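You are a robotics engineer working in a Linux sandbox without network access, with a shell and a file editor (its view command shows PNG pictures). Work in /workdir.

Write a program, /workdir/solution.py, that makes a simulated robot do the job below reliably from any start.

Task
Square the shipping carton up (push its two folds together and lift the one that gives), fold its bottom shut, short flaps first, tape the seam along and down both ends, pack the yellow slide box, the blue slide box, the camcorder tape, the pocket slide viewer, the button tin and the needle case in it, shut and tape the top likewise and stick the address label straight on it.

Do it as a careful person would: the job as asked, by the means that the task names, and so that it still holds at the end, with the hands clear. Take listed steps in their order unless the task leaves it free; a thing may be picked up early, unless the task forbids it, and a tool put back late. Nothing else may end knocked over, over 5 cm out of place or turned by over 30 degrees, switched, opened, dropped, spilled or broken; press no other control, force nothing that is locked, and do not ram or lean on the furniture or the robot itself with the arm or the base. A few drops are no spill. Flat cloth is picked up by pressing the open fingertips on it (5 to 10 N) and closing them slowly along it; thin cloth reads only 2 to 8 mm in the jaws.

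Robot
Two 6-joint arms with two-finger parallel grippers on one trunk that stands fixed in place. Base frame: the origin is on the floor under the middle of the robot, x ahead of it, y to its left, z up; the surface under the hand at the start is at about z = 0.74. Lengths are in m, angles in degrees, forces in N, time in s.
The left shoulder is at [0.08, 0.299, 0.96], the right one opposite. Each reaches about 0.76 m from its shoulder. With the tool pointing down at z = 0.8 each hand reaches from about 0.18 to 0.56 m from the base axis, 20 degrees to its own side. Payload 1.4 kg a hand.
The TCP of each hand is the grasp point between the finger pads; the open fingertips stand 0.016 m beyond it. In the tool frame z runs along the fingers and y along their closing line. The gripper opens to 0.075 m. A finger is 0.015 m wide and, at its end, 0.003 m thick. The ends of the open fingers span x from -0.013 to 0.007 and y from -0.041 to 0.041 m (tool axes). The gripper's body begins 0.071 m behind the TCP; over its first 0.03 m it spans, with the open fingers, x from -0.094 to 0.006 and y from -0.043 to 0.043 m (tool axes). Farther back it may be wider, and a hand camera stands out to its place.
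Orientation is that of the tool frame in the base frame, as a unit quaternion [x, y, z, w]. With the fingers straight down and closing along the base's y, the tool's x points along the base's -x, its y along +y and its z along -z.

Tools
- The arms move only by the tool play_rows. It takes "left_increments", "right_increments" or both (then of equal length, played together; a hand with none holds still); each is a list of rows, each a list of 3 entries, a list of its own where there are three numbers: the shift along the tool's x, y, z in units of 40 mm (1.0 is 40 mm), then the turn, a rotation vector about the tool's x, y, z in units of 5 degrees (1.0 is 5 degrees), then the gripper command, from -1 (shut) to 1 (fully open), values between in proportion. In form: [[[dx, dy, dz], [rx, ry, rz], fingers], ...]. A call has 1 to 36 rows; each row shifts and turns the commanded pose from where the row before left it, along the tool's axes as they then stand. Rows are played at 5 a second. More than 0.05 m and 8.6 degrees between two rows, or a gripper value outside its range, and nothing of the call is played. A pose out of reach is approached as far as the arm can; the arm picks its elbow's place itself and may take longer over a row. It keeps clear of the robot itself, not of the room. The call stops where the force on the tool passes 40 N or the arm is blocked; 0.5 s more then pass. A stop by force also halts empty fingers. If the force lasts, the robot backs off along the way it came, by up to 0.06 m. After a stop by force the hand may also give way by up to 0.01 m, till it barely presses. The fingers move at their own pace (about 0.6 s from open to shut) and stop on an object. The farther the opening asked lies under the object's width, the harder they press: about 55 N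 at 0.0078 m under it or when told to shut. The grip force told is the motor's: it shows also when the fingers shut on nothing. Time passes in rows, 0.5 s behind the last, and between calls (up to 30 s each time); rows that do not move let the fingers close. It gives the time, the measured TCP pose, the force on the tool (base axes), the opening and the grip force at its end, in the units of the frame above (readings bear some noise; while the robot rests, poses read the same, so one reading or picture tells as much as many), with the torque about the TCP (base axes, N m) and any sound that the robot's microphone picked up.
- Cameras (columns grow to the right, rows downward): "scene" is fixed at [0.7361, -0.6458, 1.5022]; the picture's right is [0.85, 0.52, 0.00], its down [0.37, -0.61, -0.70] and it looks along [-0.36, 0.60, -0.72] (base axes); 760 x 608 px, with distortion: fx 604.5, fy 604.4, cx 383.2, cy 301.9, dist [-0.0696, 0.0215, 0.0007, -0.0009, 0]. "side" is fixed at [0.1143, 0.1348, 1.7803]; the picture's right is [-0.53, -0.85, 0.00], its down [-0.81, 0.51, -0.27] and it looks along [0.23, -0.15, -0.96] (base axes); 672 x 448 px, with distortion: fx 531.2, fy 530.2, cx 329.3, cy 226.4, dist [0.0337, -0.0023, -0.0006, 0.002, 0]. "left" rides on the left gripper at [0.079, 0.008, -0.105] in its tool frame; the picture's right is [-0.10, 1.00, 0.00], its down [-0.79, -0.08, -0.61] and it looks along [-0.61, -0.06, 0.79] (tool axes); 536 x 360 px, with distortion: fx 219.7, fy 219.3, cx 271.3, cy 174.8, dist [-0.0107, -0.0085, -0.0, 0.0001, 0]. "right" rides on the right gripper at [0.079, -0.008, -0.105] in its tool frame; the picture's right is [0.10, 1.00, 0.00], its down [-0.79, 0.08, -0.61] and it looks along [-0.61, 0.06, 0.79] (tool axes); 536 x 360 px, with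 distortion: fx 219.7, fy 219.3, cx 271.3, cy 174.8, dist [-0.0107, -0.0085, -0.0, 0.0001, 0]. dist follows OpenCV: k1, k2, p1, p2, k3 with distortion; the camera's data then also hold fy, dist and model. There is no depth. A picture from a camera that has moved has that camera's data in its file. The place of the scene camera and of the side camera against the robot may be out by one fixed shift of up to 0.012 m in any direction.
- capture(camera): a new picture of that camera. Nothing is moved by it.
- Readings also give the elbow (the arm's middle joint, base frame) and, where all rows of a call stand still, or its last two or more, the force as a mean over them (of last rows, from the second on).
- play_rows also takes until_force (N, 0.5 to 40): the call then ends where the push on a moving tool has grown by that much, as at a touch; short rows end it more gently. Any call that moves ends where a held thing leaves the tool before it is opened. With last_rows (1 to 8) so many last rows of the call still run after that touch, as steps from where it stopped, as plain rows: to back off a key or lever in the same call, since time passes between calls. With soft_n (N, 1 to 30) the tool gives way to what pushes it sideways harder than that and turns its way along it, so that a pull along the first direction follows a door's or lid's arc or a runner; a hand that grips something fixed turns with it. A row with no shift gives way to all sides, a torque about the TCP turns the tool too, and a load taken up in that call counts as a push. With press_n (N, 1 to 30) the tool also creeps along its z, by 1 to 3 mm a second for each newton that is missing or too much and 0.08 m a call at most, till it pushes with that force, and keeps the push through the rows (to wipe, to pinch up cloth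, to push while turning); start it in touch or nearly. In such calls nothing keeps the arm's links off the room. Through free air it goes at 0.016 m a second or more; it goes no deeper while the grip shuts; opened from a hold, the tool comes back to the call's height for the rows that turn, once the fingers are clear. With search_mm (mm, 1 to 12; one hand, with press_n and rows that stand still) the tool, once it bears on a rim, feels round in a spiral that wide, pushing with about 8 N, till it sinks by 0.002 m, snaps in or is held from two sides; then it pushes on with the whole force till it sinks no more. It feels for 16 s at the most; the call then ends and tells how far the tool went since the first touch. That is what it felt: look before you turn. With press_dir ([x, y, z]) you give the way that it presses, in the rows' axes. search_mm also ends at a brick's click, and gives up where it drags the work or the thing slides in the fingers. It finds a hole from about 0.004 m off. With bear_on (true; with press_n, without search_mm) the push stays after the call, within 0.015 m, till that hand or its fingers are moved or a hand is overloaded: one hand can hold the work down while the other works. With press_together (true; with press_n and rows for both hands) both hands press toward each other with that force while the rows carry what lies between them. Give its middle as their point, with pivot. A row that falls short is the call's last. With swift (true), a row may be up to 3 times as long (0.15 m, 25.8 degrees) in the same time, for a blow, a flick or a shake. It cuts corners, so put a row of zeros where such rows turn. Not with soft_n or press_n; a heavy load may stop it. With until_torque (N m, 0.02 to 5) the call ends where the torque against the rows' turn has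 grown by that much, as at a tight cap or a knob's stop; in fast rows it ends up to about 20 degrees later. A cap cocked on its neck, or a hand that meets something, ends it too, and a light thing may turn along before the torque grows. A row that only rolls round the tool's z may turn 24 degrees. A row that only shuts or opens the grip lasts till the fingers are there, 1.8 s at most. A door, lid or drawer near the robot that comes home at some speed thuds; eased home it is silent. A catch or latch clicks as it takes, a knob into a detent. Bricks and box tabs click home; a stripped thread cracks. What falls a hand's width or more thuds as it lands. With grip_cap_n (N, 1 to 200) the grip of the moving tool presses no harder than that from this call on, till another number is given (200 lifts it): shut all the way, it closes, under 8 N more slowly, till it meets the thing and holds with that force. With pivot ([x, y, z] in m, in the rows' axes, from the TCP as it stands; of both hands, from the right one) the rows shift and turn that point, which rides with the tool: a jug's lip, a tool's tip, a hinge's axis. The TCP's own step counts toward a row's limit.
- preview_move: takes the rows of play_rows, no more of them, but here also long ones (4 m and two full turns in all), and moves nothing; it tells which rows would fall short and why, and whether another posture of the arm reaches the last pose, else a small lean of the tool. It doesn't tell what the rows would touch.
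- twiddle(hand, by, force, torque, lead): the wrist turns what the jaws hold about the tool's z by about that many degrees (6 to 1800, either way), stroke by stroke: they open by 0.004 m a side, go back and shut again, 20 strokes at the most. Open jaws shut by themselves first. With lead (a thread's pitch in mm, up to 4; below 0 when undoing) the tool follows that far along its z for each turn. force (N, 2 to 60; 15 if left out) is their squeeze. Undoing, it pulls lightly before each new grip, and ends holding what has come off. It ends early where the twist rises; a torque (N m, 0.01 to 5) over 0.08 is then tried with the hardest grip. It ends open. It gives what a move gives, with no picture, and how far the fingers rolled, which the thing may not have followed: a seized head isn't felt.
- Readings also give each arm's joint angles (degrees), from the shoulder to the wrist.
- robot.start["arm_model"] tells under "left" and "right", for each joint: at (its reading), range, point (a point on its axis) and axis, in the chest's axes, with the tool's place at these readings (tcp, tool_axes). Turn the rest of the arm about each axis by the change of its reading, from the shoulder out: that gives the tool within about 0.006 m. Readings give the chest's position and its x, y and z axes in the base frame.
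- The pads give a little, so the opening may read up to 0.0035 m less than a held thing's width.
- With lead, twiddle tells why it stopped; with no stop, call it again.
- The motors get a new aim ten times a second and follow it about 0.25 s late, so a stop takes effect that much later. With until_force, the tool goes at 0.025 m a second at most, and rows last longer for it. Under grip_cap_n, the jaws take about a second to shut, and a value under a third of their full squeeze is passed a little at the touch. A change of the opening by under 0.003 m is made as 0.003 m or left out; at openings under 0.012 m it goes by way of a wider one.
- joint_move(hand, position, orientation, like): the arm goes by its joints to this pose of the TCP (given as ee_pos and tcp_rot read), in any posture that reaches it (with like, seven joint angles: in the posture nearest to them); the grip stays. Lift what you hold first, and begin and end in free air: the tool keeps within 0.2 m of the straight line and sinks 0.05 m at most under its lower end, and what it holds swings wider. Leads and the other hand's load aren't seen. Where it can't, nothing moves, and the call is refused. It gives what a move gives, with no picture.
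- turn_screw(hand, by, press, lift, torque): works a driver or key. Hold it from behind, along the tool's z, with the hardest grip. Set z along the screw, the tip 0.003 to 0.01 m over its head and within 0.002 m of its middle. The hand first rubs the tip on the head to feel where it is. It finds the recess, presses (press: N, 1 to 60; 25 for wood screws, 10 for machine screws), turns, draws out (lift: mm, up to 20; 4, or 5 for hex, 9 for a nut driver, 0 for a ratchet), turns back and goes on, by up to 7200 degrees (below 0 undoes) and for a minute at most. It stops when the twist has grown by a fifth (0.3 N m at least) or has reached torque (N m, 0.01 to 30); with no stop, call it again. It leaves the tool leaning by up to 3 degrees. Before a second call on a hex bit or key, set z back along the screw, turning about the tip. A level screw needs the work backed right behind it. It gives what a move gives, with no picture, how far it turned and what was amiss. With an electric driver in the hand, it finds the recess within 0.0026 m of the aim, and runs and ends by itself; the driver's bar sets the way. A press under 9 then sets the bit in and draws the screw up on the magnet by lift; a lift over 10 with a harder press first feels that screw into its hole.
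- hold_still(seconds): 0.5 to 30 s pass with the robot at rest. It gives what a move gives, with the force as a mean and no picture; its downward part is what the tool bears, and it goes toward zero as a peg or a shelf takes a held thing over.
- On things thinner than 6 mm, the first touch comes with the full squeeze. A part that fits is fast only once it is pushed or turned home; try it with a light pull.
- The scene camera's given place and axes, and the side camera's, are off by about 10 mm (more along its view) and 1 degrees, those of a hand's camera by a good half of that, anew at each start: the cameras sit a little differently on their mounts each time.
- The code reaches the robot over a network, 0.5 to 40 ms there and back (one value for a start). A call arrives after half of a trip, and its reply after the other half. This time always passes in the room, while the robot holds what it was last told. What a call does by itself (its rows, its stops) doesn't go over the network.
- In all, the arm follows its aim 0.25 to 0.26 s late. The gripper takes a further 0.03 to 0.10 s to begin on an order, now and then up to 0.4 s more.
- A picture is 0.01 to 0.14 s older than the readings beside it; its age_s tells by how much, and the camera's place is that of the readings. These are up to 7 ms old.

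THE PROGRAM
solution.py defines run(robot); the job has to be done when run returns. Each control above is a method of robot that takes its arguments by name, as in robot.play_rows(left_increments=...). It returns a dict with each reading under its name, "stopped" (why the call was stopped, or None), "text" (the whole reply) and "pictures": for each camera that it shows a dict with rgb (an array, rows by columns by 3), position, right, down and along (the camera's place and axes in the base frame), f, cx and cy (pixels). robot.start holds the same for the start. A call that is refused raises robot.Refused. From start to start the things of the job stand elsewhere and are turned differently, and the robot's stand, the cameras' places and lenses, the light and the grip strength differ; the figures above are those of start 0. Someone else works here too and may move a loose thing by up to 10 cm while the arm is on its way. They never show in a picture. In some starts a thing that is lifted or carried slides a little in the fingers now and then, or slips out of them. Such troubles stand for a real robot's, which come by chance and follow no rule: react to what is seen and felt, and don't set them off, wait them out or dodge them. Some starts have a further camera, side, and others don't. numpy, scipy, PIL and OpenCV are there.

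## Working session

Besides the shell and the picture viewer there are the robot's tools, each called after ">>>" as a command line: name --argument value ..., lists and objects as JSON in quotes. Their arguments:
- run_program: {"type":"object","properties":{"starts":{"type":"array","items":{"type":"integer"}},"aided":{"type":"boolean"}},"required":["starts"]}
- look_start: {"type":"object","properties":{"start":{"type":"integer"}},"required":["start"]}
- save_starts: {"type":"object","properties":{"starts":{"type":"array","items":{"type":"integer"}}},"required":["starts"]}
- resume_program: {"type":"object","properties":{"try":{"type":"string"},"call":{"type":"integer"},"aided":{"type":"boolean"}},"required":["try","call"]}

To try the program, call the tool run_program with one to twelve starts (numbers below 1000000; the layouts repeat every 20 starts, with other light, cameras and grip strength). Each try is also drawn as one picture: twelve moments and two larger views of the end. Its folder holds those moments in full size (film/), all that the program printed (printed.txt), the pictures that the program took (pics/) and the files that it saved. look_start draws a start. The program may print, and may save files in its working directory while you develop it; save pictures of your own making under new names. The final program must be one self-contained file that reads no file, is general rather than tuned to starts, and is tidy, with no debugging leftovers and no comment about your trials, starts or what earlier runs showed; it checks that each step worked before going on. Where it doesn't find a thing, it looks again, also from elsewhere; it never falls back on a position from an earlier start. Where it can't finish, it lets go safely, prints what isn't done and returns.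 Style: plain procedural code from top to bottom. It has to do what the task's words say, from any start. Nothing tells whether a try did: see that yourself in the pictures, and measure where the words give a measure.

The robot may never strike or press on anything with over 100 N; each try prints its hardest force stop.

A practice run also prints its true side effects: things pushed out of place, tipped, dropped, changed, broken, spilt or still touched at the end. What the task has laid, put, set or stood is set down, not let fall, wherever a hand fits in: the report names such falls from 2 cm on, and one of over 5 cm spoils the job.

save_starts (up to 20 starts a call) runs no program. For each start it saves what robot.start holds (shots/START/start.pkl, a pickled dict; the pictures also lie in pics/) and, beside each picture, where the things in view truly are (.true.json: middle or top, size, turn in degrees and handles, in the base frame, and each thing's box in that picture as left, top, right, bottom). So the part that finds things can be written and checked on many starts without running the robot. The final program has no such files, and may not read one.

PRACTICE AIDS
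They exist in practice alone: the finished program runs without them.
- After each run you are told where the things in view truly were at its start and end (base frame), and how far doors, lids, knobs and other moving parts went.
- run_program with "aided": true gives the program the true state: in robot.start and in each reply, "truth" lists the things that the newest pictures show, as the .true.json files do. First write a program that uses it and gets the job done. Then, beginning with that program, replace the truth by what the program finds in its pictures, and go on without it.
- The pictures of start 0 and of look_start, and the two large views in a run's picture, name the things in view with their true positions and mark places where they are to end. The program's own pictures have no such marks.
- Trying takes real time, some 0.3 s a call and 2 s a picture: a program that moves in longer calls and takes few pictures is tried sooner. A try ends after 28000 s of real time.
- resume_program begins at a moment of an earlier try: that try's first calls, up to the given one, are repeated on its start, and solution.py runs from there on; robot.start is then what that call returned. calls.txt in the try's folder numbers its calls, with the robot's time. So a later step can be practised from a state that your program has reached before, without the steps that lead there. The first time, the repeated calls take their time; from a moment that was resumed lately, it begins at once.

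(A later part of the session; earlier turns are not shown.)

>>> run_program --starts '[412,513,308,720,1105,1201,1307,1409,1511,1615,1716,1819]' --aided true

```text
start 412: the program ran to its end; ended at 1098 s after 969 calls; force stops 0; side effects: none; picture: runs/071_start412/film.png
truly, at the start (base frame, m): shipping carton middle [0.309, 0.173, 0.751], turned -91.0 degrees; yellow slide box middle [0.477, 0.408, 0.764], turned -57.0 degrees; shipping carton inside top [0.267, 0.174, 0.827], turned -91.0 degrees; blue slide box middle [0.51, 0.519, 0.764], turned -72.0 degrees; camcorder tape middle [0.368, 0.332, 0.758], turned -74.0 degrees; pocket slide viewer middle [0.231, 0.359, 0.766], turned -91.0 degrees; button tin middle [0.252, 0.509, 0.762], turned -47.0 degrees; needle case middle [0.337, 0.512, 0.759], turned 117.0 degrees; address label middle [0.408, -0.328, 0.824], turned -91.0 degrees; shipping carton back wall middle [0.307, 0.024, 0.76], turned to 178.0 degrees (shut 90.0, open 0.0); shipping carton back bottom flap middle [0.221, 0.025, 0.76], turned to 0.0 degrees (shut 90.0, open 0.0); packing board middle [0.337, 0.068, 0.744], turned -91.0 degrees; shipping carton back top flap middle [0.393, 0.023, 0.76], turned to 0.0 degrees (shut 90.0, open 0.0); shipping carton front bottom flap middle [0.222, 0.174, 0.751], turned to 0.0 degrees (shut 90.0, open 0.0); shipping carton left wall middle [0.309, 0.209, 0.757], turned to 2.0 degrees (shut 90.0, open 0.0); shipping carton left bottom flap middle [0.227, 0.21, 0.757], turned to 0.0 degrees (shut 90.0, open 0.0)
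truly, at the end (base frame, m): shipping carton middle [0.409, 0.108, 0.799], turned -60.0 degrees; yellow slide box middle [0.38, 0.083, 0.769], turned 121.0 degrees; shipping carton inside top [0.342, 0.07, 0.757], turned -60.0 degrees; blue slide box middle [0.311, 0.051, 0.769], turned 121.0 degrees; camcorder tape middle [0.366, 0.072, 0.794], turned 120.0 degrees; pocket slide viewer middle [0.419, 0.023, 0.773], turned 121.0 degrees; button tin middle [0.358, -0.019, 0.769], turned -65.0 degrees; address label middle [0.348, 0.064, 0.849], turned 29.0 degrees; shipping carton left top flap middle [0.307, 0.133, 0.843], turned to 89.8 degrees (shut 90.0, open 0.0); shipping carton left wall middle [0.287, 0.166, 0.799], turned to 89.0 degrees (shut 90.0, open 0.0); red tape gun middle [0.343, -0.187, 0.778], turned 3.0 degrees; label feeder middle [0.432, -0.32, 0.786], turned -83.0 degrees; shipping carton front top flap middle [0.376, 0.089, 0.847], turned to 90.0 degrees (shut 90.0, open 0.0); shipping carton back top flap middle [0.31, 0.049, 0.847], turned to 90.1 degrees (shut 90.0, open 0.0); shipping carton left bottom flap middle [0.307, 0.133, 0.754], turned to 89.7 degrees (shut 90.0, open 0.0); shipping carton back wall middle [0.277, 0.029, 0.799], turned to 91.0 degrees (shut 90.0, open 0.0)
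truly, parts that move: shipping carton back wall turns from 90 (shut) to 0 (open) degrees: 178 at the start, 45 to 178 on the way, 91 at the end; shipping carton back bottom flap turns from 90 (shut) to 0 (open) degrees: 0 at the start, -5 to 90.3 on the way, 90 at the end; shipping carton back top flap turns from 90 (shut) to 0 (open) degrees: 0 at the start, -4.1 to 90.3 on the way, 90.1 at the end; shipping carton front bottom flap turns from 90 (shut) to 0 (open) degrees: 0 at the start, -3.6 to 90.3 on the way, 90 at the end; shipping carton left wall turns from 90 (shut) to 0 (open) degrees: 2 at the start, 2 to 135 on the way, 89 at the end; shipping carton left bottom flap turns from 90 (shut) to 0 (open) degrees: 0 at the start, 0 to 115.1 on the way, 89.7 at the end; shipping carton left top flap turns from 90 (shut) to 0 (open) degrees: 0 at the start, 0 to 114.2 on the way, 89.8 at the end; shipping carton front top flap turns from 90 (shut) to 0 (open) degrees: 0 at the start, -12.8 to 90 on the way, 90 at the end

start 513: the program ran to its end; ended at 1115 s after 961 calls; force stops 0; side effects: none; picture: runs/071_start513/film.png
truly, at the start (base frame, m): shipping carton middle [0.306, 0.021, 0.751], turned -89.0 degrees; yellow slide box middle [0.526, 0.175, 0.762], turned -172.0 degrees; shipping carton inside top [0.264, 0.021, 0.827], turned -89.0 degrees; blue slide box middle [0.524, 0.275, 0.762], turned -27.0 degrees; camcorder tape middle [0.263, 0.179, 0.758], turned -16.0 degrees; pocket slide viewer middle [0.246, 0.38, 0.766], turned 45.0 degrees; button tin middle [0.307, 0.279, 0.762], turned -76.0 degrees; needle case middle [0.344, 0.36, 0.759], turned 149.0 degrees; address label middle [0.416, -0.478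, 0.824], turned -89.0 degrees; shipping carton back bottom flap middle [0.221, -0.13, 0.76], turned to 0.0 degrees (shut 90.0, open 0.0); shipping carton back wall middle [0.307, -0.129, 0.76], turned to 178.0 degrees (shut 90.0, open 0.0); shipping carton front bottom flap middle [0.219, 0.02, 0.751], turned to 0.0 degrees (shut 90.0, open 0.0); packing board middle [0.337, -0.083, 0.744], turned -89.0 degrees; shipping carton left bottom flap middle [0.223, 0.056, 0.757], turned to 0.0 degrees (shut 90.0, open 0.0); shipping carton left wall middle [0.305, 0.056, 0.757], turned to 2.0 degrees (shut 90.0, open 0.0); shipping carton right bottom flap middle [0.225, -0.165, 0.753], turned to -0.0 degrees (shut 90.0, open 0.0)
truly, at the end (base frame, m): yellow slide box middle [0.469, -0.075, 0.769], turned 132.0 degrees; shipping carton inside top [0.44, -0.101, 0.757], turned -49.0 degrees; blue slide box middle [0.412, -0.126, 0.769], turned -48.0 degrees; camcorder tape middle [0.453, -0.086, 0.793], turned -48.0 degrees; pocket slide viewer middle [0.517, -0.126, 0.773], turned 40.0 degrees; button tin middle [0.46, -0.174, 0.769], turned -82.0 degrees; needle case middle [0.414, -0.125, 0.794], turned 130.0 degrees; address label middle [0.449, -0.106, 0.85], turned 40.0 degrees; red tape gun middle [0.345, -0.332, 0.778], turned 4.0 degrees; shipping carton back top flap middle [0.414, -0.129, 0.847], turned to 90.1 degrees (shut 90.0, open 0.0); shipping carton back wall middle [0.385, -0.154, 0.799], turned to 91.7 degrees (shut 90.0, open 0.0); shipping carton right top flap middle [0.489, -0.159, 0.843], turned to 89.8 degrees (shut 90.0, open 0.0); shipping carton left top flap middle [0.394, -0.046, 0.843], turned to 89.8 degrees (shut 90.0, open 0.0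); label feeder middle [0.442, -0.477, 0.786], turned -90.0 degrees; shipping carton front top flap middle [0.469, -0.076, 0.847], turned to 89.8 degrees (shut 90.0, open 0.0); shipping carton right wall middle [0.514, -0.187, 0.799], turned to 88.3 degrees (shut 90.0, open 0.0)
truly, parts that move: shipping carton back bottom flap turns from 90 (shut) to 0 (open) degrees: 0 at the start, -2.8 to 90.3 on the way, 90 at the end; shipping carton back wall turns from 90 (shut) to 0 (open) degrees: 178 at the start, 45 to 178 on the way, 91.7 at the end; shipping carton front bottom flap turns from 90 (shut) to 0 (open) degrees: 0 at the start, -4.9 to 90.3 on the way, 90 at the end; shipping carton left bottom flap turns from 90 (shut) to 0 (open) degrees: 0 at the start, 0 to 110.6 on the way, 89.7 at the end; shipping carton left wall turns from 90 (shut) to 0 (open) degrees: 2 at the start, 2 to 135 on the way, 88.3 at the end; shipping carton right bottom flap turns from 90 (shut) to 0 (open) degrees: -0 at the start, -0 to 98.6 on the way, 89.7 at the end; shipping carton right wall turns from 90 (shut) to 0 (open) degrees: 2 at the start, 2 to 135 on the way, 88.3 at the end; shipping carton right top flap turns from 90 (shut) to 0 (open) degrees: -0 at the start, -1.7 to 106.3 on the way, 89.8 at the end

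start 308: the program ran to its end; ended at 882 s after 775 calls; force stops 0; side effects: none; picture: runs/071_start308/film.png
truly, at the start (base frame, m): shipping carton middle [0.314, -0.102, 0.751], turned -91.0 degrees; yellow slide box middle [0.517, 0.117, 0.764], turned -166.0 degrees; shipping carton inside top [0.272, -0.101, 0.827], turned -91.0 degrees; blue slide box middle [0.434, 0.268, 0.761], turned -17.0 degrees; camcorder tape middle [0.327, 0.241, 0.758], turned 96.0 degrees; pocket slide viewer middle [0.238, 0.084, 0.766], turned -91.0 degrees; button tin middle [0.254, 0.169, 0.762], turned 1.0 degrees; needle case middle [0.334, 0.078, 0.759], turned 13.0 degrees; address label middle [0.409, -0.604, 0.824], turned -91.0 degrees; shipping carton left wall middle [0.315, -0.067, 0.757], turned to 2.0 degrees (shut 90.0, open 0.0); shipping carton front bottom flap middle [0.228, -0.101, 0.751], turned to 0.0 degrees (shut 90.0, open 0.0); shipping carton left bottom flap middle [0.232, -0.065, 0.757], turned to 0.0 degrees (shut 90.0, open 0.0); shipping carton front top flap middle [0.4, -0.104, 0.751], turned to 0.0 degrees (shut 90.0, open 0.0); shipping carton left top flap middle [0.397, -0.069, 0.757], turned to 0.0 degrees (shut 90.0, open 0.0); packing board middle [0.342, -0.208, 0.744], turned -91.0 degrees; shipping carton back wall middle [0.311, -0.252, 0.76], turned to 178.0 degrees (shut 90.0, open 0.0)
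truly, at the end (base frame, m): shipping carton middle [0.402, -0.058, 0.799], turned -60.0 degrees; yellow slide box middle [0.366, -0.083, 0.77], turned 122.0 degrees; shipping carton inside top [0.335, -0.097, 0.757], turned -60.0 degrees; blue slide box middle [0.457, 0.29, 0.755], turned -13.0 degrees; camcorder tape middle [0.327, 0.24, 0.758], turned 96.0 degrees; pocket slide viewer middle [0.407, -0.137, 0.773], turned -61.0 degrees; button tin middle [0.344, -0.175, 0.769], turned 65.0 degrees; needle case middle [0.334, 0.078, 0.759], turned 13.0 degrees; address label middle [0.409, -0.604, 0.824], turned -91.0 degrees; shipping carton back top flap middle [0.272, -0.141, 0.885], turned to -0.3 degrees (shut 90.0, open 0.0); shipping carton right top flap middle [0.393, -0.197, 0.881], turned to -1.5 degrees (shut 90.0, open 0.0); red tape gun middle [0.264, -0.417, 0.778], turned 60.0 degrees; shipping carton right wall middle [0.392, -0.196, 0.799], turned to 87.4 degrees (shut 90.0, open 0.0); shipping carton back wall middle [0.272, -0.14, 0.799], turned to 92.6 degrees (shut 90.0, open 0.0); shipping carton front top flap middle [0.402, -0.058, 0.885], turned to -1.1 degrees (shut 90.0, open 0.0); packing board middle [0.342, -0.208, 0.744], turned -91.0 degrees
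truly, parts that move: shipping carton left wall turns from 90 (shut) to 0 (open) degrees: 2 at the start, 2 to 135 on the way, 87.4 at the end; shipping carton front bottom flap turns from 90 (shut) to 0 (open) degrees: 0 at the start, -4.8 to 90.3 on the way, 90.2 at the end; shipping carton left bottom flap turns from 90 (shut) to 0 (open) degrees: 0 at the start, 0 to 112.6 on the way, 89.9 at the end; shipping carton front top flap turns from 90 (shut) to 0 (open) degrees: 0 at the start, -1.7 to 1.4 on the way, -1.1 at the end; shipping carton left top flap turns from 90 (shut) to 0 (open) degrees: 0 at the start, 0 to 2.5 on the way, 1.1 at the end; shipping carton back wall turns from 90 (shut) to 0 (open) degrees: 178 at the start, 45 to 178 on the way, 92.6 at the end; shipping carton back bottom flap turns from 90 (shut) to 0 (open) degrees: 0 at the start, -2.8 to 90.3 on the way, 90.2 at the end; shipping carton right wall turns from 90 (shut) to 0 (open) degrees: 2 at the start, 2 to 135 on the way, 87.4 at the end
Not done: some of the seam still looks bare after three strips of tape.
Stopped: the left arm cannot reach a pose on its way (joints [-55.  62. -76.  83.  -6.   1.]). Not done: pack the goods, fold the top shut, tape the top, stick the label on, put the tape gun back.

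start 720: the program ran to its end; ended at 920 s after 804 calls; force stops 0; side effects: none; picture: runs/071_start720/film.png
truly, at the start (base frame, m): shipping carton middle [0.31, 0.005, 0.751], turned -90.0 degrees; yellow slide box middle [0.485, 0.156, 0.764], turned 136.0 degrees; shipping carton inside top [0.268, 0.005, 0.827], turned -90.0 degrees; blue slide box middle [0.543, 0.26, 0.761], turned -159.0 degrees; camcorder tape middle [0.376, 0.163, 0.758], turned -99.0 degrees; pocket slide viewer middle [0.294, 0.358, 0.766], turned 151.0 degrees; button tin middle [0.283, 0.17, 0.762], turned 133.0 degrees; needle case middle [0.335, 0.275, 0.759], turned 0.0 degrees; address label middle [0.415, -0.495, 0.824], turned -90.0 degrees; shipping carton back wall middle [0.31, -0.145, 0.76], turned to 178.0 degrees (shut 90.0, open 0.0); shipping carton back bottom flap middle [0.224, -0.145, 0.76], turned to 0.0 degrees (shut 90.0, open 0.0); packing board middle [0.34, -0.1, 0.744], turned -90.0 degrees; shipping carton right wall middle [0.31, -0.18, 0.753], turned to 2.0 degrees (shut 90.0, open 0.0); shipping carton right bottom flap middle [0.227, -0.18, 0.753], turned to -0.0 degrees (shut 90.0, open 0.0); shipping carton left wall middle [0.31, 0.04, 0.757], turned to 2.0 degrees (shut 90.0, open 0.0); shipping carton front bottom flap middle [0.224, 0.005, 0.751], turned to 0.0 degrees (shut 90.0, open 0.0)
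truly, at the end (base frame, m): shipping carton middle [0.404, -0.012, 0.799], turned -56.0 degrees; yellow slide box middle [0.45, 0.342, 0.764], turned 135.0 degrees; shipping carton inside top [0.34, -0.055, 0.757], turned -56.0 degrees; blue slide box middle [0.545, 0.26, 0.761], turned -160.0 degrees; camcorder tape middle [0.432, 0.21, 0.758], turned -100.0 degrees; pocket slide viewer middle [0.401, -0.088, 0.773], turned 30.0 degrees; button tin middle [0.276, 0.208, 0.762], turned 133.0 degrees; needle case middle [0.335, 0.275, 0.759], turned 0.0 degrees; address label middle [0.415, -0.495, 0.824], turned -90.0 degrees; shipping carton right top flap middle [0.404, -0.148, 0.881], turned to -0.5 degrees (shut 90.0, open 0.0); shipping carton back top flap middle [0.278, -0.099, 0.885], turned to 1.1 degrees (shut 90.0, open 0.0); red tape gun middle [0.276, -0.367, 0.778], turned 69.0 degrees; shipping carton right wall middle [0.404, -0.148, 0.799], turned to 89.5 degrees (shut 90.0, open 0.0); shipping carton back wall middle [0.277, -0.099, 0.799], turned to 90.5 degrees (shut 90.0, open 0.0); shipping carton left top flap middle [0.278, 0.036, 0.881], turned to 1.2 degrees (shut 90.0, open 0.0); shipping carton front top flap middle [0.405, -0.011, 0.885], turned to -1.4 degrees (shut 90.0, open 0.0)
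truly, parts that move: shipping carton back wall turns from 90 (shut) to 0 (open) degrees: 178 at the start, 45 to 178 on the way, 90.5 at the end; shipping carton back bottom flap turns from 90 (shut) to 0 (open) degrees: 0 at the start, -3.5 to 90.3 on the way, 90.2 at the end; shipping carton right wall turns from 90 (shut) to 0 (open) degrees: 2 at the start, 2 to 135 on the way, 89.5 at the end; shipping carton right bottom flap turns from 90 (shut) to 0 (open) degrees: -0 at the start, -0 to 108.6 on the way, 89.9 at the end; shipping carton left wall turns from 90 (shut) to 0 (open) degrees: 2 at the start, 2 to 135 on the way, 89.5 at the end; shipping carton front bottom flap turns from 90 (shut) to 0 (open) degrees: 0 at the start, -5.1 to 90.3 on the way, 90.2 at the end; shipping carton right top flap turns from 90 (shut) to 0 (open) degrees: -0 at the start, -0.5 to 6.2 on the way, -0.5 at the end; shipping carton back top flap turns from 90 (shut) to 0 (open) degrees: 0 at the start, -0.9 to 1.2 on the way, 1.1 at the end
Not done: some of the seam still looks bare after three strips of tape.
Stopped: an arm keeps falling short of its way. Not done: pack the goods, fold the top shut, tape the top, stick the label on, put the tape gun back.

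start 1105: the program ran to its end; ended at 1081 s after 924 calls; force stops 0; side effects: none; picture: runs/071_start1105/film.png
truly, at the start (base frame, m): shipping carton middle [0.319, 0.183, 0.751], turned -91.0 degrees; yellow slide box middle [0.465, 0.392, 0.764], turned 36.0 degrees; shipping carton inside top [0.276, 0.183, 0.827], turned -91.0 degrees; blue slide box middle [0.486, 0.513, 0.764], turned 94.0 degrees; camcorder tape middle [0.328, 0.343, 0.758], turned -135.0 degrees; pocket slide viewer middle [0.241, 0.368, 0.766], turned -91.0 degrees; button tin middle [0.241, 0.456, 0.762], turned -91.0 degrees; needle case middle [0.329, 0.512, 0.759], turned -12.0 degrees; address label middle [0.418, -0.319, 0.824], turned -91.0 degrees; shipping carton back bottom flap middle [0.231, 0.034, 0.76], turned to 0.0 degrees (shut 90.0, open 0.0); shipping carton back wall middle [0.317, 0.033, 0.76], turned to 178.0 degrees (shut 90.0, open 0.0); shipping carton right bottom flap middle [0.234, -0.002, 0.753], turned to -0.0 degrees (shut 90.0, open 0.0); shipping carton right wall middle [0.317, -0.003, 0.753], turned to 2.0 degrees (shut 90.0, open 0.0); packing board middle [0.347, 0.077, 0.744], turned -91.0 degrees; shipping carton back top flap middle [0.403, 0.032, 0.76], turned to 0.0 degrees (shut 90.0, open 0.0); shipping carton front bottom flap middle [0.232, 0.183, 0.751], turned to 0.0 degrees (shut 90.0, open 0.0)
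truly, at the end (base frame, m): shipping carton middle [0.391, 0.109, 0.799], turned -60.0 degrees; yellow slide box middle [0.36, 0.083, 0.769], turned -59.0 degrees; shipping carton inside top [0.324, 0.071, 0.757], turned -60.0 degrees; blue slide box middle [0.294, 0.053, 0.769], turned -59.0 degrees; camcorder tape middle [0.343, 0.081, 0.793], turned 123.0 degrees; pocket slide viewer middle [0.402, 0.025, 0.773], turned 121.0 degrees; button tin middle [0.343, -0.015, 0.769], turned 103.0 degrees; address label middle [0.323, 0.061, 0.849], turned 30.0 degrees; shipping carton left top flap middle [0.288, 0.134, 0.843], turned to 89.8 degrees (shut 90.0, open 0.0); shipping carton left wall middle [0.268, 0.167, 0.799], turned to 89.6 degrees (shut 90.0, open 0.0); shipping carton front top flap middle [0.358, 0.09, 0.847], turned to 89.9 degrees (shut 90.0, open 0.0); label feeder middle [0.432, -0.295, 0.786], turned -66.0 degrees; shipping carton back top flap middle [0.291, 0.051, 0.847], turned to 90.1 degrees (shut 90.0, open 0.0); red tape gun middle [0.36, -0.175, 0.778], turned 6.0 degrees; shipping carton left bottom flap middle [0.288, 0.134, 0.754], turned to 89.7 degrees (shut 90.0, open 0.0); shipping carton right top flap middle [0.361, 0.007, 0.843], turned to 89.8 degrees (shut 90.0, open 0.0)
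truly, parts that move: shipping carton back bottom flap turns from 90 (shut) to 0 (open) degrees: 0 at the start, -10.8 to 90 on the way, 90 at the end; shipping carton back wall turns from 90 (shut) to 0 (open) degrees: 178 at the start, 45 to 178 on the way, 90.4 at the end; shipping carton right bottom flap turns from 90 (shut) to 0 (open) degrees: -0 at the start, -0 to 104.1 on the way, 89.7 at the end; shipping carton right wall turns from 90 (shut) to 0 (open) degrees: 2 at the start, 2 to 135 on the way, 89.6 at the end; shipping carton back top flap turns from 90 (shut) to 0 (open) degrees: 0 at the start, -5.4 to 90.3 on the way, 90.1 at the end; shipping carton front bottom flap turns from 90 (shut) to 0 (open) degrees: 0 at the start, -5.4 to 90.3 on the way, 90 at the end; shipping carton left bottom flap turns from 90 (shut) to 0 (open) degrees: 0 at the start, 0 to 109.7 on the way, 89.7 at the end; shipping carton left wall turns from 90 (shut) to 0 (open) degrees: 2 at the start, 2 to 135 on the way, 89.6 at the end

start 1201: the program ran to its end; ended at 841 s after 715 calls; force stops 0; side effects: none; picture: runs/071_start1201/film.png
truly, at the start (base frame, m): shipping carton middle [0.305, 0.116, 0.751], turned -90.0 degrees; yellow slide box middle [0.44, 0.301, 0.764], turned 0.0 degrees; shipping carton inside top [0.263, 0.116, 0.827], turned -90.0 degrees; blue slide box middle [0.47, 0.415, 0.764], turned -111.0 degrees; camcorder tape middle [0.33, 0.301, 0.758], turned 0.0 degrees; pocket slide viewer middle [0.225, 0.301, 0.766], turned -90.0 degrees; button tin middle [0.225, 0.389, 0.762], turned -90.0 degrees; needle case middle [0.314, 0.428, 0.759], turned -31.0 degrees; address label middle [0.411, -0.384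, 0.824], turned -90.0 degrees; shipping carton back wall middle [0.306, -0.034, 0.76], turned to 178.0 degrees (shut 90.0, open 0.0); shipping carton back bottom flap middle [0.219, -0.034, 0.76], turned to 0.0 degrees (shut 90.0, open 0.0); shipping carton front bottom flap middle [0.219, 0.116, 0.751], turned to 0.0 degrees (shut 90.0, open 0.0); packing board middle [0.335, 0.011, 0.744], turned -90.0 degrees; shipping carton left wall middle [0.305, 0.151, 0.757], turned to 2.0 degrees (shut 90.0, open 0.0); shipping carton left bottom flap middle [0.223, 0.151, 0.757], turned to 0.0 degrees (shut 90.0, open 0.0); shipping carton right wall middle [0.306, -0.069, 0.753], turned to 2.0 degrees (shut 90.0, open 0.0)
truly, at the end (base frame, m): shipping carton middle [0.396, -0.034, 0.799], turned -59.0 degrees; yellow slide box middle [0.44, 0.301, 0.764], turned 0.0 degrees; shipping carton inside top [0.331, -0.074, 0.757], turned -59.0 degrees; blue slide box middle [0.47, 0.415, 0.764], turned -111.0 degrees; camcorder tape middle [0.33, 0.301, 0.758], turned 0.0 degrees; pocket slide viewer middle [0.198, 0.245, 0.766], turned -85.0 degrees; button tin middle [0.225, 0.389, 0.762], turned -90.0 degrees; needle case middle [0.314, 0.428, 0.759], turned -31.0 degrees; address label middle [0.411, -0.384, 0.824], turned -90.0 degrees; shipping carton right top flap middle [0.39, -0.171, 0.881], turned to 1.1 degrees (shut 90.0, open 0.0); shipping carton back top flap middle [0.269, -0.118, 0.885], turned to 1.1 degrees (shut 90.0, open 0.0); red tape gun middle [0.264, -0.385, 0.778], turned 66.0 degrees; shipping carton right wall middle [0.39, -0.172, 0.799], turned to 87.6 degrees (shut 90.0, open 0.0); shipping carton back wall middle [0.268, -0.119, 0.799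], turned to 92.4 degrees (shut 90.0, open 0.0); shipping carton left top flap middle [0.275, 0.019, 0.881], turned to 1.0 degrees (shut 90.0, open 0.0); label feeder middle [0.437, -0.384, 0.786], turned -90.0 degrees
truly, parts that move: shipping carton back wall turns from 90 (shut) to 0 (open) degrees: 178 at the start, 45 to 178 on the way, 92.4 at the end; shipping carton back bottom flap turns from 90 (shut) to 0 (open) degrees: 0 at the start, -3.8 to 90.3 on the way, 90.3 at the end; shipping carton front bottom flap turns from 90 (shut) to 0 (open) degrees: 0 at the start, -3.6 to 90.3 on the way, 90.2 at the end; shipping carton left wall turns from 90 (shut) to 0 (open) degrees: 2 at the start, 2 to 135 on the way, 87.6 at the end; shipping carton left bottom flap turns from 90 (shut) to 0 (open) degrees: 0 at the start, 0 to 98.8 on the way, 89.9 at the end; shipping carton right wall turns from 90 (shut) to 0 (open) degrees: 2 at the start, 2 to 135 on the way, 87.6 at the end; shipping carton left top flap turns from 90 (shut) to 0 (open) degrees: 0 at the start, 0 to 1.1 on the way, 1 at the end; shipping carton front top flap turns from 90 (shut) to 0 (open) degrees: 0 at the start, -2.5 to 1.5 on the way, -0.7 at the end
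Not done: some of the seam still looks bare after three strips of tape.
Stopped: an arm keeps falling short of its way. Not done: pack the goods, fold the top shut, tape the top, stick the label on, put the tape gun back.

start 1307: the program ran to its end; ended at 1100 s after 975 calls; force stops 0; side effects: none; picture: runs/071_start1307/film.png
truly, at the start (base frame, m): shipping carton middle [0.311, 0.124, 0.751], turned -89.0 degrees; yellow slide box middle [0.489, 0.277, 0.764], turned 142.0 degrees; shipping carton inside top [0.269, 0.124, 0.827], turned -89.0 degrees; blue slide box middle [0.529, 0.453, 0.762], turned -1.0 degrees; camcorder tape middle [0.371, 0.315, 0.758], turned -50.0 degrees; pocket slide viewer middle [0.263, 0.388, 0.766], turned 94.0 degrees; button tin middle [0.249, 0.476, 0.762], turned 178.0 degrees; needle case middle [0.335, 0.474, 0.759], turned -92.0 degrees; address label middle [0.421, -0.375, 0.824], turned -89.0 degrees; shipping carton back wall middle [0.313, -0.026, 0.76], turned to 178.0 degrees (shut 90.0, open 0.0); shipping carton back bottom flap middle [0.226, -0.027, 0.76], turned to 0.0 degrees (shut 90.0, open 0.0); shipping carton front bottom flap middle [0.225, 0.123, 0.751], turned to 0.0 degrees (shut 90.0, open 0.0); packing board middle [0.342, 0.02, 0.744], turned -89.0 degrees; shipping carton left wall middle [0.311, 0.159, 0.757], turned to 2.0 degrees (shut 90.0, open 0.0); shipping carton left bottom flap middle [0.228, 0.158, 0.757], turned to 0.0 degrees (shut 90.0, open 0.0); shipping carton right wall middle [0.313, -0.061, 0.753], turned to 2.0 degrees (shut 90.0, open 0.0)
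truly, at the end (base frame, m): shipping carton middle [0.435, 0.06, 0.799], turned -60.0 degrees; yellow slide box middle [0.409, 0.034, 0.77], turned 120.0 degrees; shipping carton inside top [0.369, 0.021, 0.757], turned -60.0 degrees; blue slide box middle [0.344, -0.005, 0.77], turned -62.0 degrees; camcorder tape middle [0.391, 0.031, 0.793], turned -60.0 degrees; pocket slide viewer middle [0.445, -0.026, 0.773], turned -59.0 degrees; button tin middle [0.382, -0.065, 0.769], turned 159.0 degrees; needle case middle [0.335, -0.001, 0.794], turned 121.0 degrees; address label middle [0.373, 0.018, 0.85], turned 31.0 degrees; shipping carton left top flap middle [0.333, 0.084, 0.843], turned to 89.8 degrees (shut 90.0, open 0.0); red tape gun middle [0.361, -0.234, 0.778], turned 6.0 degrees; shipping carton left wall middle [0.313, 0.116, 0.799], turned to 88.8 degrees (shut 90.0, open 0.0); label feeder middle [0.448, -0.375, 0.786], turned -89.0 degrees; shipping carton front top flap middle [0.402, 0.041, 0.847], turned to 89.9 degrees (shut 90.0, open 0.0); shipping carton right top flap middle [0.406, -0.044, 0.843], turned to 89.8 degrees (shut 90.0, open 0.0); shipping carton back top flap middle [0.337, -0.001, 0.847], turned to 90.1 degrees (shut 90.0, open 0.0)
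truly, parts that move: shipping carton back wall turns from 90 (shut) to 0 (open) degrees: 178 at the start, 45 to 178 on the way, 91.2 at the end; shipping carton back bottom flap turns from 90 (shut) to 0 (open) degrees: 0 at the start, -4.1 to 90 on the way, 90 at the end; shipping carton front bottom flap turns from 90 (shut) to 0 (open) degrees: 0 at the start, -3.8 to 90.3 on the way, 90 at the end; shipping carton left wall turns from 90 (shut) to 0 (open) degrees: 2 at the start, 2 to 135 on the way, 88.8 at the end; shipping carton left bottom flap turns from 90 (shut) to 0 (open) degrees: 0 at the start, 0 to 107.7 on the way, 89.7 at the end; shipping carton right wall turns from 90 (shut) to 0 (open) degrees: 2 at the start, 2 to 135 on the way, 88.8 at the end; shipping carton left top flap turns from 90 (shut) to 0 (open) degrees: 0 at the start, 0 to 113.1 on the way, 89.8 at the end; shipping carton front top flap turns from 90 (shut) to 0 (open) degrees: 0 at the start, -12.1 to 89.9 on the way, 89.9 at the end

start 1409: the program ran to its end; ended at 1363 s after 1217 calls; force stops 0; side effects: none; picture: runs/071_start1409/film.png
truly, at the start (base frame, m): shipping carton middle [0.31, 0.06, 0.751], turned -91.0 degrees; yellow slide box middle [0.472, 0.221, 0.764], turned -101.0 degrees; shipping carton inside top [0.268, 0.06, 0.827], turned -91.0 degrees; blue slide box middle [0.51, 0.383, 0.764], turned -109.0 degrees; camcorder tape middle [0.323, 0.24, 0.758], turned 172.0 degrees; pocket slide viewer middle [0.232, 0.246, 0.766], turned -91.0 degrees; button tin middle [0.234, 0.334, 0.762], turned -91.0 degrees; needle case middle [0.332, 0.409, 0.759], turned -121.0 degrees; address label middle [0.408, -0.441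, 0.824], turned -91.0 degrees; shipping carton back bottom flap middle [0.222, -0.089, 0.76], turned to 0.0 degrees (shut 90.0, open 0.0); shipping carton back wall middle [0.308, -0.09, 0.76], turned to 178.0 degrees (shut 90.0, open 0.0); shipping carton front bottom flap middle [0.224, 0.061, 0.751], turned to 0.0 degrees (shut 90.0, open 0.0); shipping carton left bottom flap middle [0.228, 0.096, 0.757], turned to 0.0 degrees (shut 90.0, open 0.0); shipping carton left wall middle [0.31, 0.095, 0.757], turned to 2.0 degrees (shut 90.0, open 0.0); packing board middle [0.339, -0.045, 0.744], turned -91.0 degrees; shipping carton right bottom flap middle [0.225, -0.124, 0.753], turned to -0.0 degrees (shut 90.0, open 0.0)
truly, at the end (base frame, m): yellow slide box middle [0.44, -0.048, 0.769], turned 129.0 degrees; shipping carton inside top [0.412, -0.067, 0.757], turned -52.0 degrees; blue slide box middle [0.382, -0.085, 0.769], turned 127.0 degrees; camcorder tape middle [0.426, -0.05, 0.793], turned 128.0 degrees; pocket slide viewer middle [0.486, -0.097, 0.773], turned -51.0 degrees; button tin middle [0.425, -0.139, 0.769], turned 131.0 degrees; needle case middle [0.383, -0.084, 0.794], turned 130.0 degrees; address label middle [0.418, -0.073, 0.849], turned 39.0 degrees; red tape gun middle [0.353, -0.298, 0.778], turned 3.0 degrees; shipping carton back top flap middle [0.383, -0.093, 0.847], turned to 90.1 degrees (shut 90.0, open 0.0); shipping carton back wall middle [0.353, -0.116, 0.799], turned to 91.0 degrees (shut 90.0, open 0.0); shipping carton right top flap middle [0.458, -0.126, 0.843], turned to 89.8 degrees (shut 90.0, open 0.0); label feeder middle [0.435, -0.442, 0.786], turned -91.0 degrees; shipping carton left top flap middle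 [0.368, -0.01, 0.843], turned to 89.8 degrees (shut 90.0, open 0.0); shipping carton left wall middle [0.344, 0.02, 0.799], turned to 89.0 degrees (shut 90.0, open 0.0); shipping carton right wall middle [0.482, -0.156, 0.799], turned to 89.0 degrees (shut 90.0, open 0.0)
truly, parts that move: shipping carton back bottom flap turns from 90 (shut) to 0 (open) degrees: 0 at the start, -4.6 to 90 on the way, 90 at the end; shipping carton back wall turns from 90 (shut) to 0 (open) degrees: 178 at the start, 45 to 178 on the way, 91 at the end; shipping carton front bottom flap turns from 90 (shut) to 0 (open) degrees: 0 at the start, -5.4 to 90.3 on the way, 90 at the end; shipping carton left bottom flap turns from 90 (shut) to 0 (open) degrees: 0 at the start, 0 to 110.8 on the way, 89.7 at the end; shipping carton left wall turns from 90 (shut) to 0 (open) degrees: 2 at the start, 2 to 135 on the way, 89 at the end; shipping carton right bottom flap turns from 90 (shut) to 0 (open) degrees: -0 at the start, -0 to 98 on the way, 89.7 at the end; shipping carton right wall turns from 90 (shut) to 0 (open) degrees: 2 at the start, 2 to 135 on the way, 89 at the end; shipping carton left top flap turns from 90 (shut) to 0 (open) degrees: 0 at the start, -1.1 to 117.6 on the way, 89.8 at the end
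Not done: some of the seam still looks bare after three strips of tape.

start 1511: the program ran to its end; ended at 1361 s after 1188 calls; force stops 0; side effects: none; picture: runs/071_start1511/film.png
truly, at the start (base frame, m): shipping carton middle [0.313, 0.074, 0.751], turned -90.0 degrees; yellow slide box middle [0.489, 0.414, 0.764], turned 72.0 degrees; shipping carton inside top [0.27, 0.074, 0.827], turned -90.0 degrees; blue slide box middle [0.545, 0.238, 0.761], turned 119.0 degrees; camcorder tape middle [0.347, 0.237, 0.758], turned -45.0 degrees; pocket slide viewer middle [0.233, 0.26, 0.766], turned -90.0 degrees; button tin middle [0.233, 0.348, 0.762], turned -90.0 degrees; needle case middle [0.339, 0.397, 0.759], turned -141.0 degrees; address label middle [0.416, -0.426, 0.824], turned -90.0 degrees; shipping carton front bottom flap middle [0.226, 0.075, 0.751], turned to 0.0 degrees (shut 90.0, open 0.0); shipping carton left wall middle [0.313, 0.109, 0.757], turned to 2.0 degrees (shut 90.0, open 0.0); shipping carton left bottom flap middle [0.23, 0.11, 0.757], turned to 0.0 degrees (shut 90.0, open 0.0); shipping carton back wall middle [0.312, -0.076, 0.76], turned to 178.0 degrees (shut 90.0, open 0.0); shipping carton back bottom flap middle [0.226, -0.075, 0.76], turned to 0.0 degrees (shut 90.0, open 0.0); packing board middle [0.342, -0.031, 0.744], turned -90.0 degrees; shipping carton right wall middle [0.312, -0.111, 0.753], turned to 2.0 degrees (shut 90.0, open 0.0)
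truly, at the end (base frame, m): shipping carton middle [0.483, -0.001, 0.799], turned -49.0 degrees; yellow slide box middle [0.451, -0.03, 0.771], turned -50.0 degrees; shipping carton inside top [0.425, -0.051, 0.757], turned -49.0 degrees; blue slide box middle [0.395, -0.071, 0.769], turned 131.0 degrees; camcorder tape middle [0.44, -0.033, 0.795], turned -49.0 degrees; pocket slide viewer middle [0.502, -0.084, 0.773], turned -53.0 degrees; button tin middle [0.44, -0.125, 0.769], turned 125.0 degrees; needle case middle [0.399, -0.075, 0.794], turned 130.0 degrees; address label middle [0.429, -0.059, 0.849], turned 41.0 degrees; red tape gun middle [0.35, -0.284, 0.778], turned 5.0 degrees; shipping carton back top flap middle [0.397, -0.078, 0.847], turned to 90.2 degrees (shut 90.0, open 0.0); shipping carton back wall middle [0.368, -0.103, 0.799], turned to 91.1 degrees (shut 90.0, open 0.0); label feeder middle [0.442, -0.427, 0.786], turned -90.0 degrees; shipping carton right top flap middle [0.473, -0.108, 0.843], turned to 89.9 degrees (shut 90.0, open 0.0); shipping carton left top flap middle [0.378, 0.005, 0.843], turned to 89.9 degrees (shut 90.0, open 0.0); shipping carton left wall middle [0.353, 0.033, 0.799], turned to 88.9 degrees (shut 90.0, open 0.0)
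truly, parts that move: shipping carton front bottom flap turns from 90 (shut) to 0 (open) degrees: 0 at the start, -4.5 to 90.3 on the way, 90.2 at the end; shipping carton left wall turns from 90 (shut) to 0 (open) degrees: 2 at the start, 2 to 135 on the way, 88.9 at the end; shipping carton left bottom flap turns from 90 (shut) to 0 (open) degrees: 0 at the start, 0 to 115.8 on the way, 89.7 at the end; shipping carton back wall turns from 90 (shut) to 0 (open) degrees: 178 at the start, 45 to 178 on the way, 91.1 at the end; shipping carton back bottom flap turns from 90 (shut) to 0 (open) degrees: 0 at the start, -2.5 to 90.3 on the way, 90 at the end; shipping carton right wall turns from 90 (shut) to 0 (open) degrees: 2 at the start, 2 to 135 on the way, 88.9 at the end; shipping carton right bottom flap turns from 90 (shut) to 0 (open) degrees: -0 at the start, -0 to 106.1 on the way, 89.8 at the end; shipping carton left top flap turns from 90 (shut) to 0 (open) degrees: 0 at the start, 0 to 114.8 on the way, 89.9 at the end
Not done: some of the seam still looks bare after three strips of tape.

start 1615: the program ran to its end; ended at 1085 s after 959 calls; force stops 0; side effects: none; picture: runs/071_start1615/film.png
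truly, at the start (base frame, m): shipping carton middle [0.31, 0.005, 0.751], turned -90.0 degrees; yellow slide box middle [0.445, 0.19, 0.764], turned 0.0 degrees; shipping carton inside top [0.268, 0.005, 0.827], turned -90.0 degrees; blue slide box middle [0.448, 0.302, 0.764], turned 134.0 degrees; camcorder tape middle [0.353, 0.155, 0.758], turned 173.0 degrees; pocket slide viewer middle [0.265, 0.176, 0.766], turned 79.0 degrees; button tin middle [0.285, 0.359, 0.762], turned -131.0 degrees; needle case middle [0.335, 0.275, 0.759], turned 0.0 degrees; address label middle [0.415, -0.495, 0.824], turned -90.0 degrees; shipping carton back bottom flap middle [0.224, -0.145, 0.76], turned to 0.0 degrees (shut 90.0, open 0.0); shipping carton back wall middle [0.31, -0.145, 0.76], turned to 178.0 degrees (shut 90.0, open 0.0); shipping carton front bottom flap middle [0.224, 0.005, 0.751], turned to 0.0 degrees (shut 90.0, open 0.0); shipping carton left bottom flap middle [0.228, 0.04, 0.757], turned to 0.0 degrees (shut 90.0, open 0.0); shipping carton left wall middle [0.31, 0.04, 0.757], turned to 2.0 degrees (shut 90.0, open 0.0); packing board middle [0.34, -0.1, 0.744], turned -90.0 degrees; shipping carton right bottom flap middle [0.227, -0.18, 0.753], turned to -0.0 degrees (shut 90.0, open 0.0)
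truly, at the end (base frame, m): shipping carton middle [0.513, -0.062, 0.799], turned -56.0 degrees; yellow slide box middle [0.482, -0.086, 0.769], turned -54.0 degrees; shipping carton inside top [0.45, -0.105, 0.757], turned -56.0 degrees; blue slide box middle [0.422, -0.122, 0.769], turned 123.0 degrees; camcorder tape middle [0.465, -0.086, 0.793], turned 125.0 degrees; pocket slide viewer middle [0.525, -0.137, 0.773], turned 125.0 degrees; button tin middle [0.465, -0.18, 0.769], turned -124.0 degrees; needle case middle [0.419, -0.126, 0.794], turned -56.0 degrees; address label middle [0.462, -0.121, 0.85], turned 34.0 degrees; red tape gun middle [0.344, -0.353, 0.778], turned 4.0 degrees; shipping carton back top flap middle [0.42, -0.13, 0.847], turned to 90.2 degrees (shut 90.0, open 0.0); shipping carton back wall middle [0.389, -0.152, 0.799], turned to 91.6 degrees (shut 90.0, open 0.0); shipping carton right top flap middle [0.492, -0.168, 0.843], turned to 89.9 degrees (shut 90.0, open 0.0); shipping carton left top flap middle [0.41, -0.045, 0.843], turned to 89.9 degrees (shut 90.0, open 0.0); shipping carton right wall middle [0.514, -0.199, 0.799], turned to 88.4 degrees (shut 90.0, open 0.0); shipping carton front top flap middle [0.482, -0.083, 0.847], turned to 89.7 degrees (shut 90.0, open 0.0)
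truly, parts that move: shipping carton back bottom flap turns from 90 (shut) to 0 (open) degrees: 0 at the start, -3.2 to 90 on the way, 90 at the end; shipping carton back wall turns from 90 (shut) to 0 (open) degrees: 178 at the start, 45 to 178 on the way, 91.6 at the end; shipping carton front bottom flap turns from 90 (shut) to 0 (open) degrees: 0 at the start, -3.7 to 90.3 on the way, 90 at the end; shipping carton left bottom flap turns from 90 (shut) to 0 (open) degrees: 0 at the start, 0 to 110.5 on the way, 89.7 at the end; shipping carton left wall turns from 90 (shut) to 0 (open) degrees: 2 at the start, 2 to 135 on the way, 88.4 at the end; shipping carton right bottom flap turns from 90 (shut) to 0 (open) degrees: -0 at the start, -0 to 100.4 on the way, 89.7 at the end; shipping carton right wall turns from 90 (shut) to 0 (open) degrees: 2 at the start, 2 to 135 on the way, 88.4 at the end; shipping carton right top flap turns from 90 (shut) to 0 (open) degrees: -0 at the start, -1.5 to 104 on the way, 89.9 at the end

start 1716: the program ran to its end; ended at 634 s after 541 calls; force stops 0; side effects: none; picture: runs/071_start1716/film.png
truly, at the start (base frame, m): shipping carton middle [0.315, 0.114, 0.751], turned -90.0 degrees; yellow slide box middle [0.5, 0.227, 0.764], turned 98.0 degrees; shipping carton inside top [0.273, 0.114, 0.827], turned -90.0 degrees; blue slide box middle [0.513, 0.427, 0.764], turned 10.0 degrees; camcorder tape middle [0.369, 0.3, 0.758], turned 25.0 degrees; pocket slide viewer middle [0.236, 0.3, 0.766], turned -90.0 degrees; button tin middle [0.374, 0.457, 0.762], turned 146.0 degrees; needle case middle [0.278, 0.461, 0.759], turned -156.0 degrees; address label middle [0.416, -0.387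, 0.824], turned -90.0 degrees; shipping carton back wall middle [0.314, -0.036, 0.76], turned to 178.0 degrees (shut 90.0, open 0.0); shipping carton back bottom flap middle [0.227, -0.035, 0.76], turned to 0.0 degrees (shut 90.0, open 0.0); packing board middle [0.344, 0.009, 0.744], turned -90.0 degrees; shipping carton right wall middle [0.313, -0.071, 0.753], turned to 2.0 degrees (shut 90.0, open 0.0); shipping carton right bottom flap middle [0.231, -0.07, 0.753], turned to -0.0 degrees (shut 90.0, open 0.0); shipping carton front bottom flap middle [0.229, 0.115, 0.751], turned to 0.0 degrees (shut 90.0, open 0.0); shipping carton back top flap middle [0.4, -0.036, 0.76], turned to 0.0 degrees (shut 90.0, open 0.0)
truly, at the end (base frame, m): shipping carton middle [0.399, -0.022, 0.799], turned -57.0 degrees; yellow slide box middle [0.491, 0.32, 0.764], turned 96.0 degrees; shipping carton inside top [0.334, -0.063, 0.757], turned -57.0 degrees; blue slide box middle [0.513, 0.427, 0.764], turned 10.0 degrees; camcorder tape middle [0.325, 0.331, 0.758], turned 25.0 degrees; pocket slide viewer middle [0.236, 0.3, 0.766], turned -90.0 degrees; button tin middle [0.374, 0.457, 0.762], turned 146.0 degrees; needle case middle [0.278, 0.461, 0.759], turned -156.0 degrees; address label middle [0.416, -0.387, 0.824], turned -90.0 degrees; shipping carton right top flap middle [0.396, -0.159, 0.881], turned to 1.2 degrees (shut 90.0, open 0.0); shipping carton back top flap middle [0.274, -0.11, 0.885], turned to 1.1 degrees (shut 90.0, open 0.0); red tape gun middle [0.268, -0.387, 0.778], turned 66.0 degrees; shipping carton right wall middle [0.396, -0.16, 0.799], turned to 87.5 degrees (shut 90.0, open 0.0); shipping carton back wall middle [0.273, -0.11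, 0.799], turned to 92.5 degrees (shut 90.0, open 0.0); shipping carton left top flap middle [0.276, 0.027, 0.881], turned to 1.2 degrees (shut 90.0, open 0.0); label feeder middle [0.442, -0.387, 0.786], turned -90.0 degrees
truly, parts that move: shipping carton back wall turns from 90 (shut) to 0 (open) degrees: 178 at the start, 45 to 178 on the way, 92.5 at the end; shipping carton back bottom flap turns from 90 (shut) to 0 (open) degrees: 0 at the start, -2.5 to 90.3 on the way, 90.3 at the end; shipping carton right wall turns from 90 (shut) to 0 (open) degrees: 2 at the start, 2 to 135 on the way, 87.5 at the end; shipping carton right bottom flap turns from 90 (shut) to 0 (open) degrees: -0 at the start, -0 to 105.2 on the way, 90 at the end; shipping carton front bottom flap turns from 90 (shut) to 0 (open) degrees: 0 at the start, -4.3 to 90.3 on the way, 90.2 at the end; shipping carton back top flap turns from 90 (shut) to 0 (open) degrees: 0 at the start, -2.2 to 1.1 on the way, 1.1 at the end; shipping carton left bottom flap turns from 90 (shut) to 0 (open) degrees: 0 at the start, 0 to 112.1 on the way, 90 at the end; shipping carton left wall turns from 90 (shut) to 0 (open) degrees: 2 at the start, 2 to 135 on the way, 87.5 at the end
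Stopped: the pocket slide viewer is nowhere to be seen. Not done: pack the goods, fold the top shut, tape the top, stick the label on, put the tape gun back.

start 1819: the program ran to its end; ended at 1149 s after 998 calls; force stops 0; side effects: none; picture: runs/071_start1819/film.png
truly, at the start (base frame, m): shipping carton middle [0.31, 0.005, 0.751], turned -90.0 degrees; yellow slide box middle [0.498, 0.308, 0.764], turned 119.0 degrees; shipping carton inside top [0.268, 0.005, 0.827], turned -90.0 degrees; blue slide box middle [0.541, 0.184, 0.76], turned -91.0 degrees; camcorder tape middle [0.339, 0.153, 0.758], turned -177.0 degrees; pocket slide viewer middle [0.248, 0.182, 0.766], turned -76.0 degrees; button tin middle [0.268, 0.359, 0.762], turned -117.0 degrees; needle case middle [0.352, 0.326, 0.759], turned 105.0 degrees; address label middle [0.415, -0.495, 0.824], turned -90.0 degrees; shipping carton front bottom flap middle [0.224, 0.005, 0.751], turned to 0.0 degrees (shut 90.0, open 0.0); shipping carton left bottom flap middle [0.228, 0.04, 0.757], turned to 0.0 degrees (shut 90.0, open 0.0); shipping carton left wall middle [0.31, 0.04, 0.757], turned to 2.0 degrees (shut 90.0, open 0.0); shipping carton back bottom flap middle [0.224, -0.145, 0.76], turned to 0.0 degrees (shut 90.0, open 0.0); shipping carton back wall middle [0.31, -0.145, 0.76], turned to 178.0 degrees (shut 90.0, open 0.0); packing board middle [0.34, -0.1, 0.744], turned -90.0 degrees; shipping carton front top flap middle [0.396, 0.005, 0.751], turned to 0.0 degrees (shut 90.0, open 0.0)
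truly, at the end (base frame, m): shipping carton middle [0.508, -0.069, 0.799], turned -58.0 degrees; yellow slide box middle [0.472, -0.093, 0.769], turned 123.0 degrees; shipping carton inside top [0.443, -0.11, 0.757], turned -58.0 degrees; blue slide box middle [0.411, -0.127, 0.769], turned 121.0 degrees; camcorder tape middle [0.462, -0.096, 0.793], turned 120.0 degrees; pocket slide viewer middle [0.513, -0.146, 0.773], turned -57.0 degrees; address label middle [0.415, -0.495, 0.824], turned -90.0 degrees; shipping carton back top flap middle [0.404, -0.136, 0.87], turned to 52.2 degrees (shut 90.0, open 0.0); red tape gun middle [0.281, -0.409, 0.778], turned 68.0 degrees; shipping carton back wall middle [0.379, -0.152, 0.799], turned to 90.6 degrees (shut 90.0, open 0.0); shipping carton right top flap middle [0.482, -0.173, 0.845], turned to 87.5 degrees (shut 90.0, open 0.0); shipping carton front top flap middle [0.482, -0.085, 0.871], turned to 51.4 degrees (shut 90.0, open 0.0); shipping carton left top flap middle [0.404, -0.048, 0.845], turned to 87.5 degrees (shut 90.0, open 0.0); shipping carton right wall middle [0.503, -0.205, 0.799], turned to 89.4 degrees (shut 90.0, open 0.0); label feeder middle [0.441, -0.495, 0.786], turned -90.0 degrees; shipping carton back bottom flap middle [0.411, -0.132, 0.751], turned to 90.0 degrees (shut 90.0, open 0.0)
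truly, parts that move: shipping carton front bottom flap turns from 90 (shut) to 0 (open) degrees: 0 at the start, -4.3 to 90.3 on the way, 90 at the end; shipping carton left bottom flap turns from 90 (shut) to 0 (open) degrees: 0 at the start, 0 to 109 on the way, 89.7 at the end; shipping carton left wall turns from 90 (shut) to 0 (open) degrees: 2 at the start, 2 to 135 on the way, 89.4 at the end; shipping carton back bottom flap turns from 90 (shut) to 0 (open) degrees: 0 at the start, -9.5 to 90.3 on the way, 90 at the end; shipping carton back wall turns from 90 (shut) to 0 (open) degrees: 178 at the start, 45 to 178 on the way, 90.6 at the end; shipping carton front top flap turns from 90 (shut) to 0 (open) degrees: 0 at the start, -10.5 to 88.4 on the way, 51.4 at the end; shipping carton right wall turns from 90 (shut) to 0 (open) degrees: 2 at the start, 2 to 135 on the way, 89.4 at the end; shipping carton right bottom flap turns from 90 (shut) to 0 (open) degrees: -0 at the start, -0 to 106.9 on the way, 89.7 at the end
Stopped: the long flaps do not go down. Not done: tape the top, stick the label on, put the tape gun back.
```

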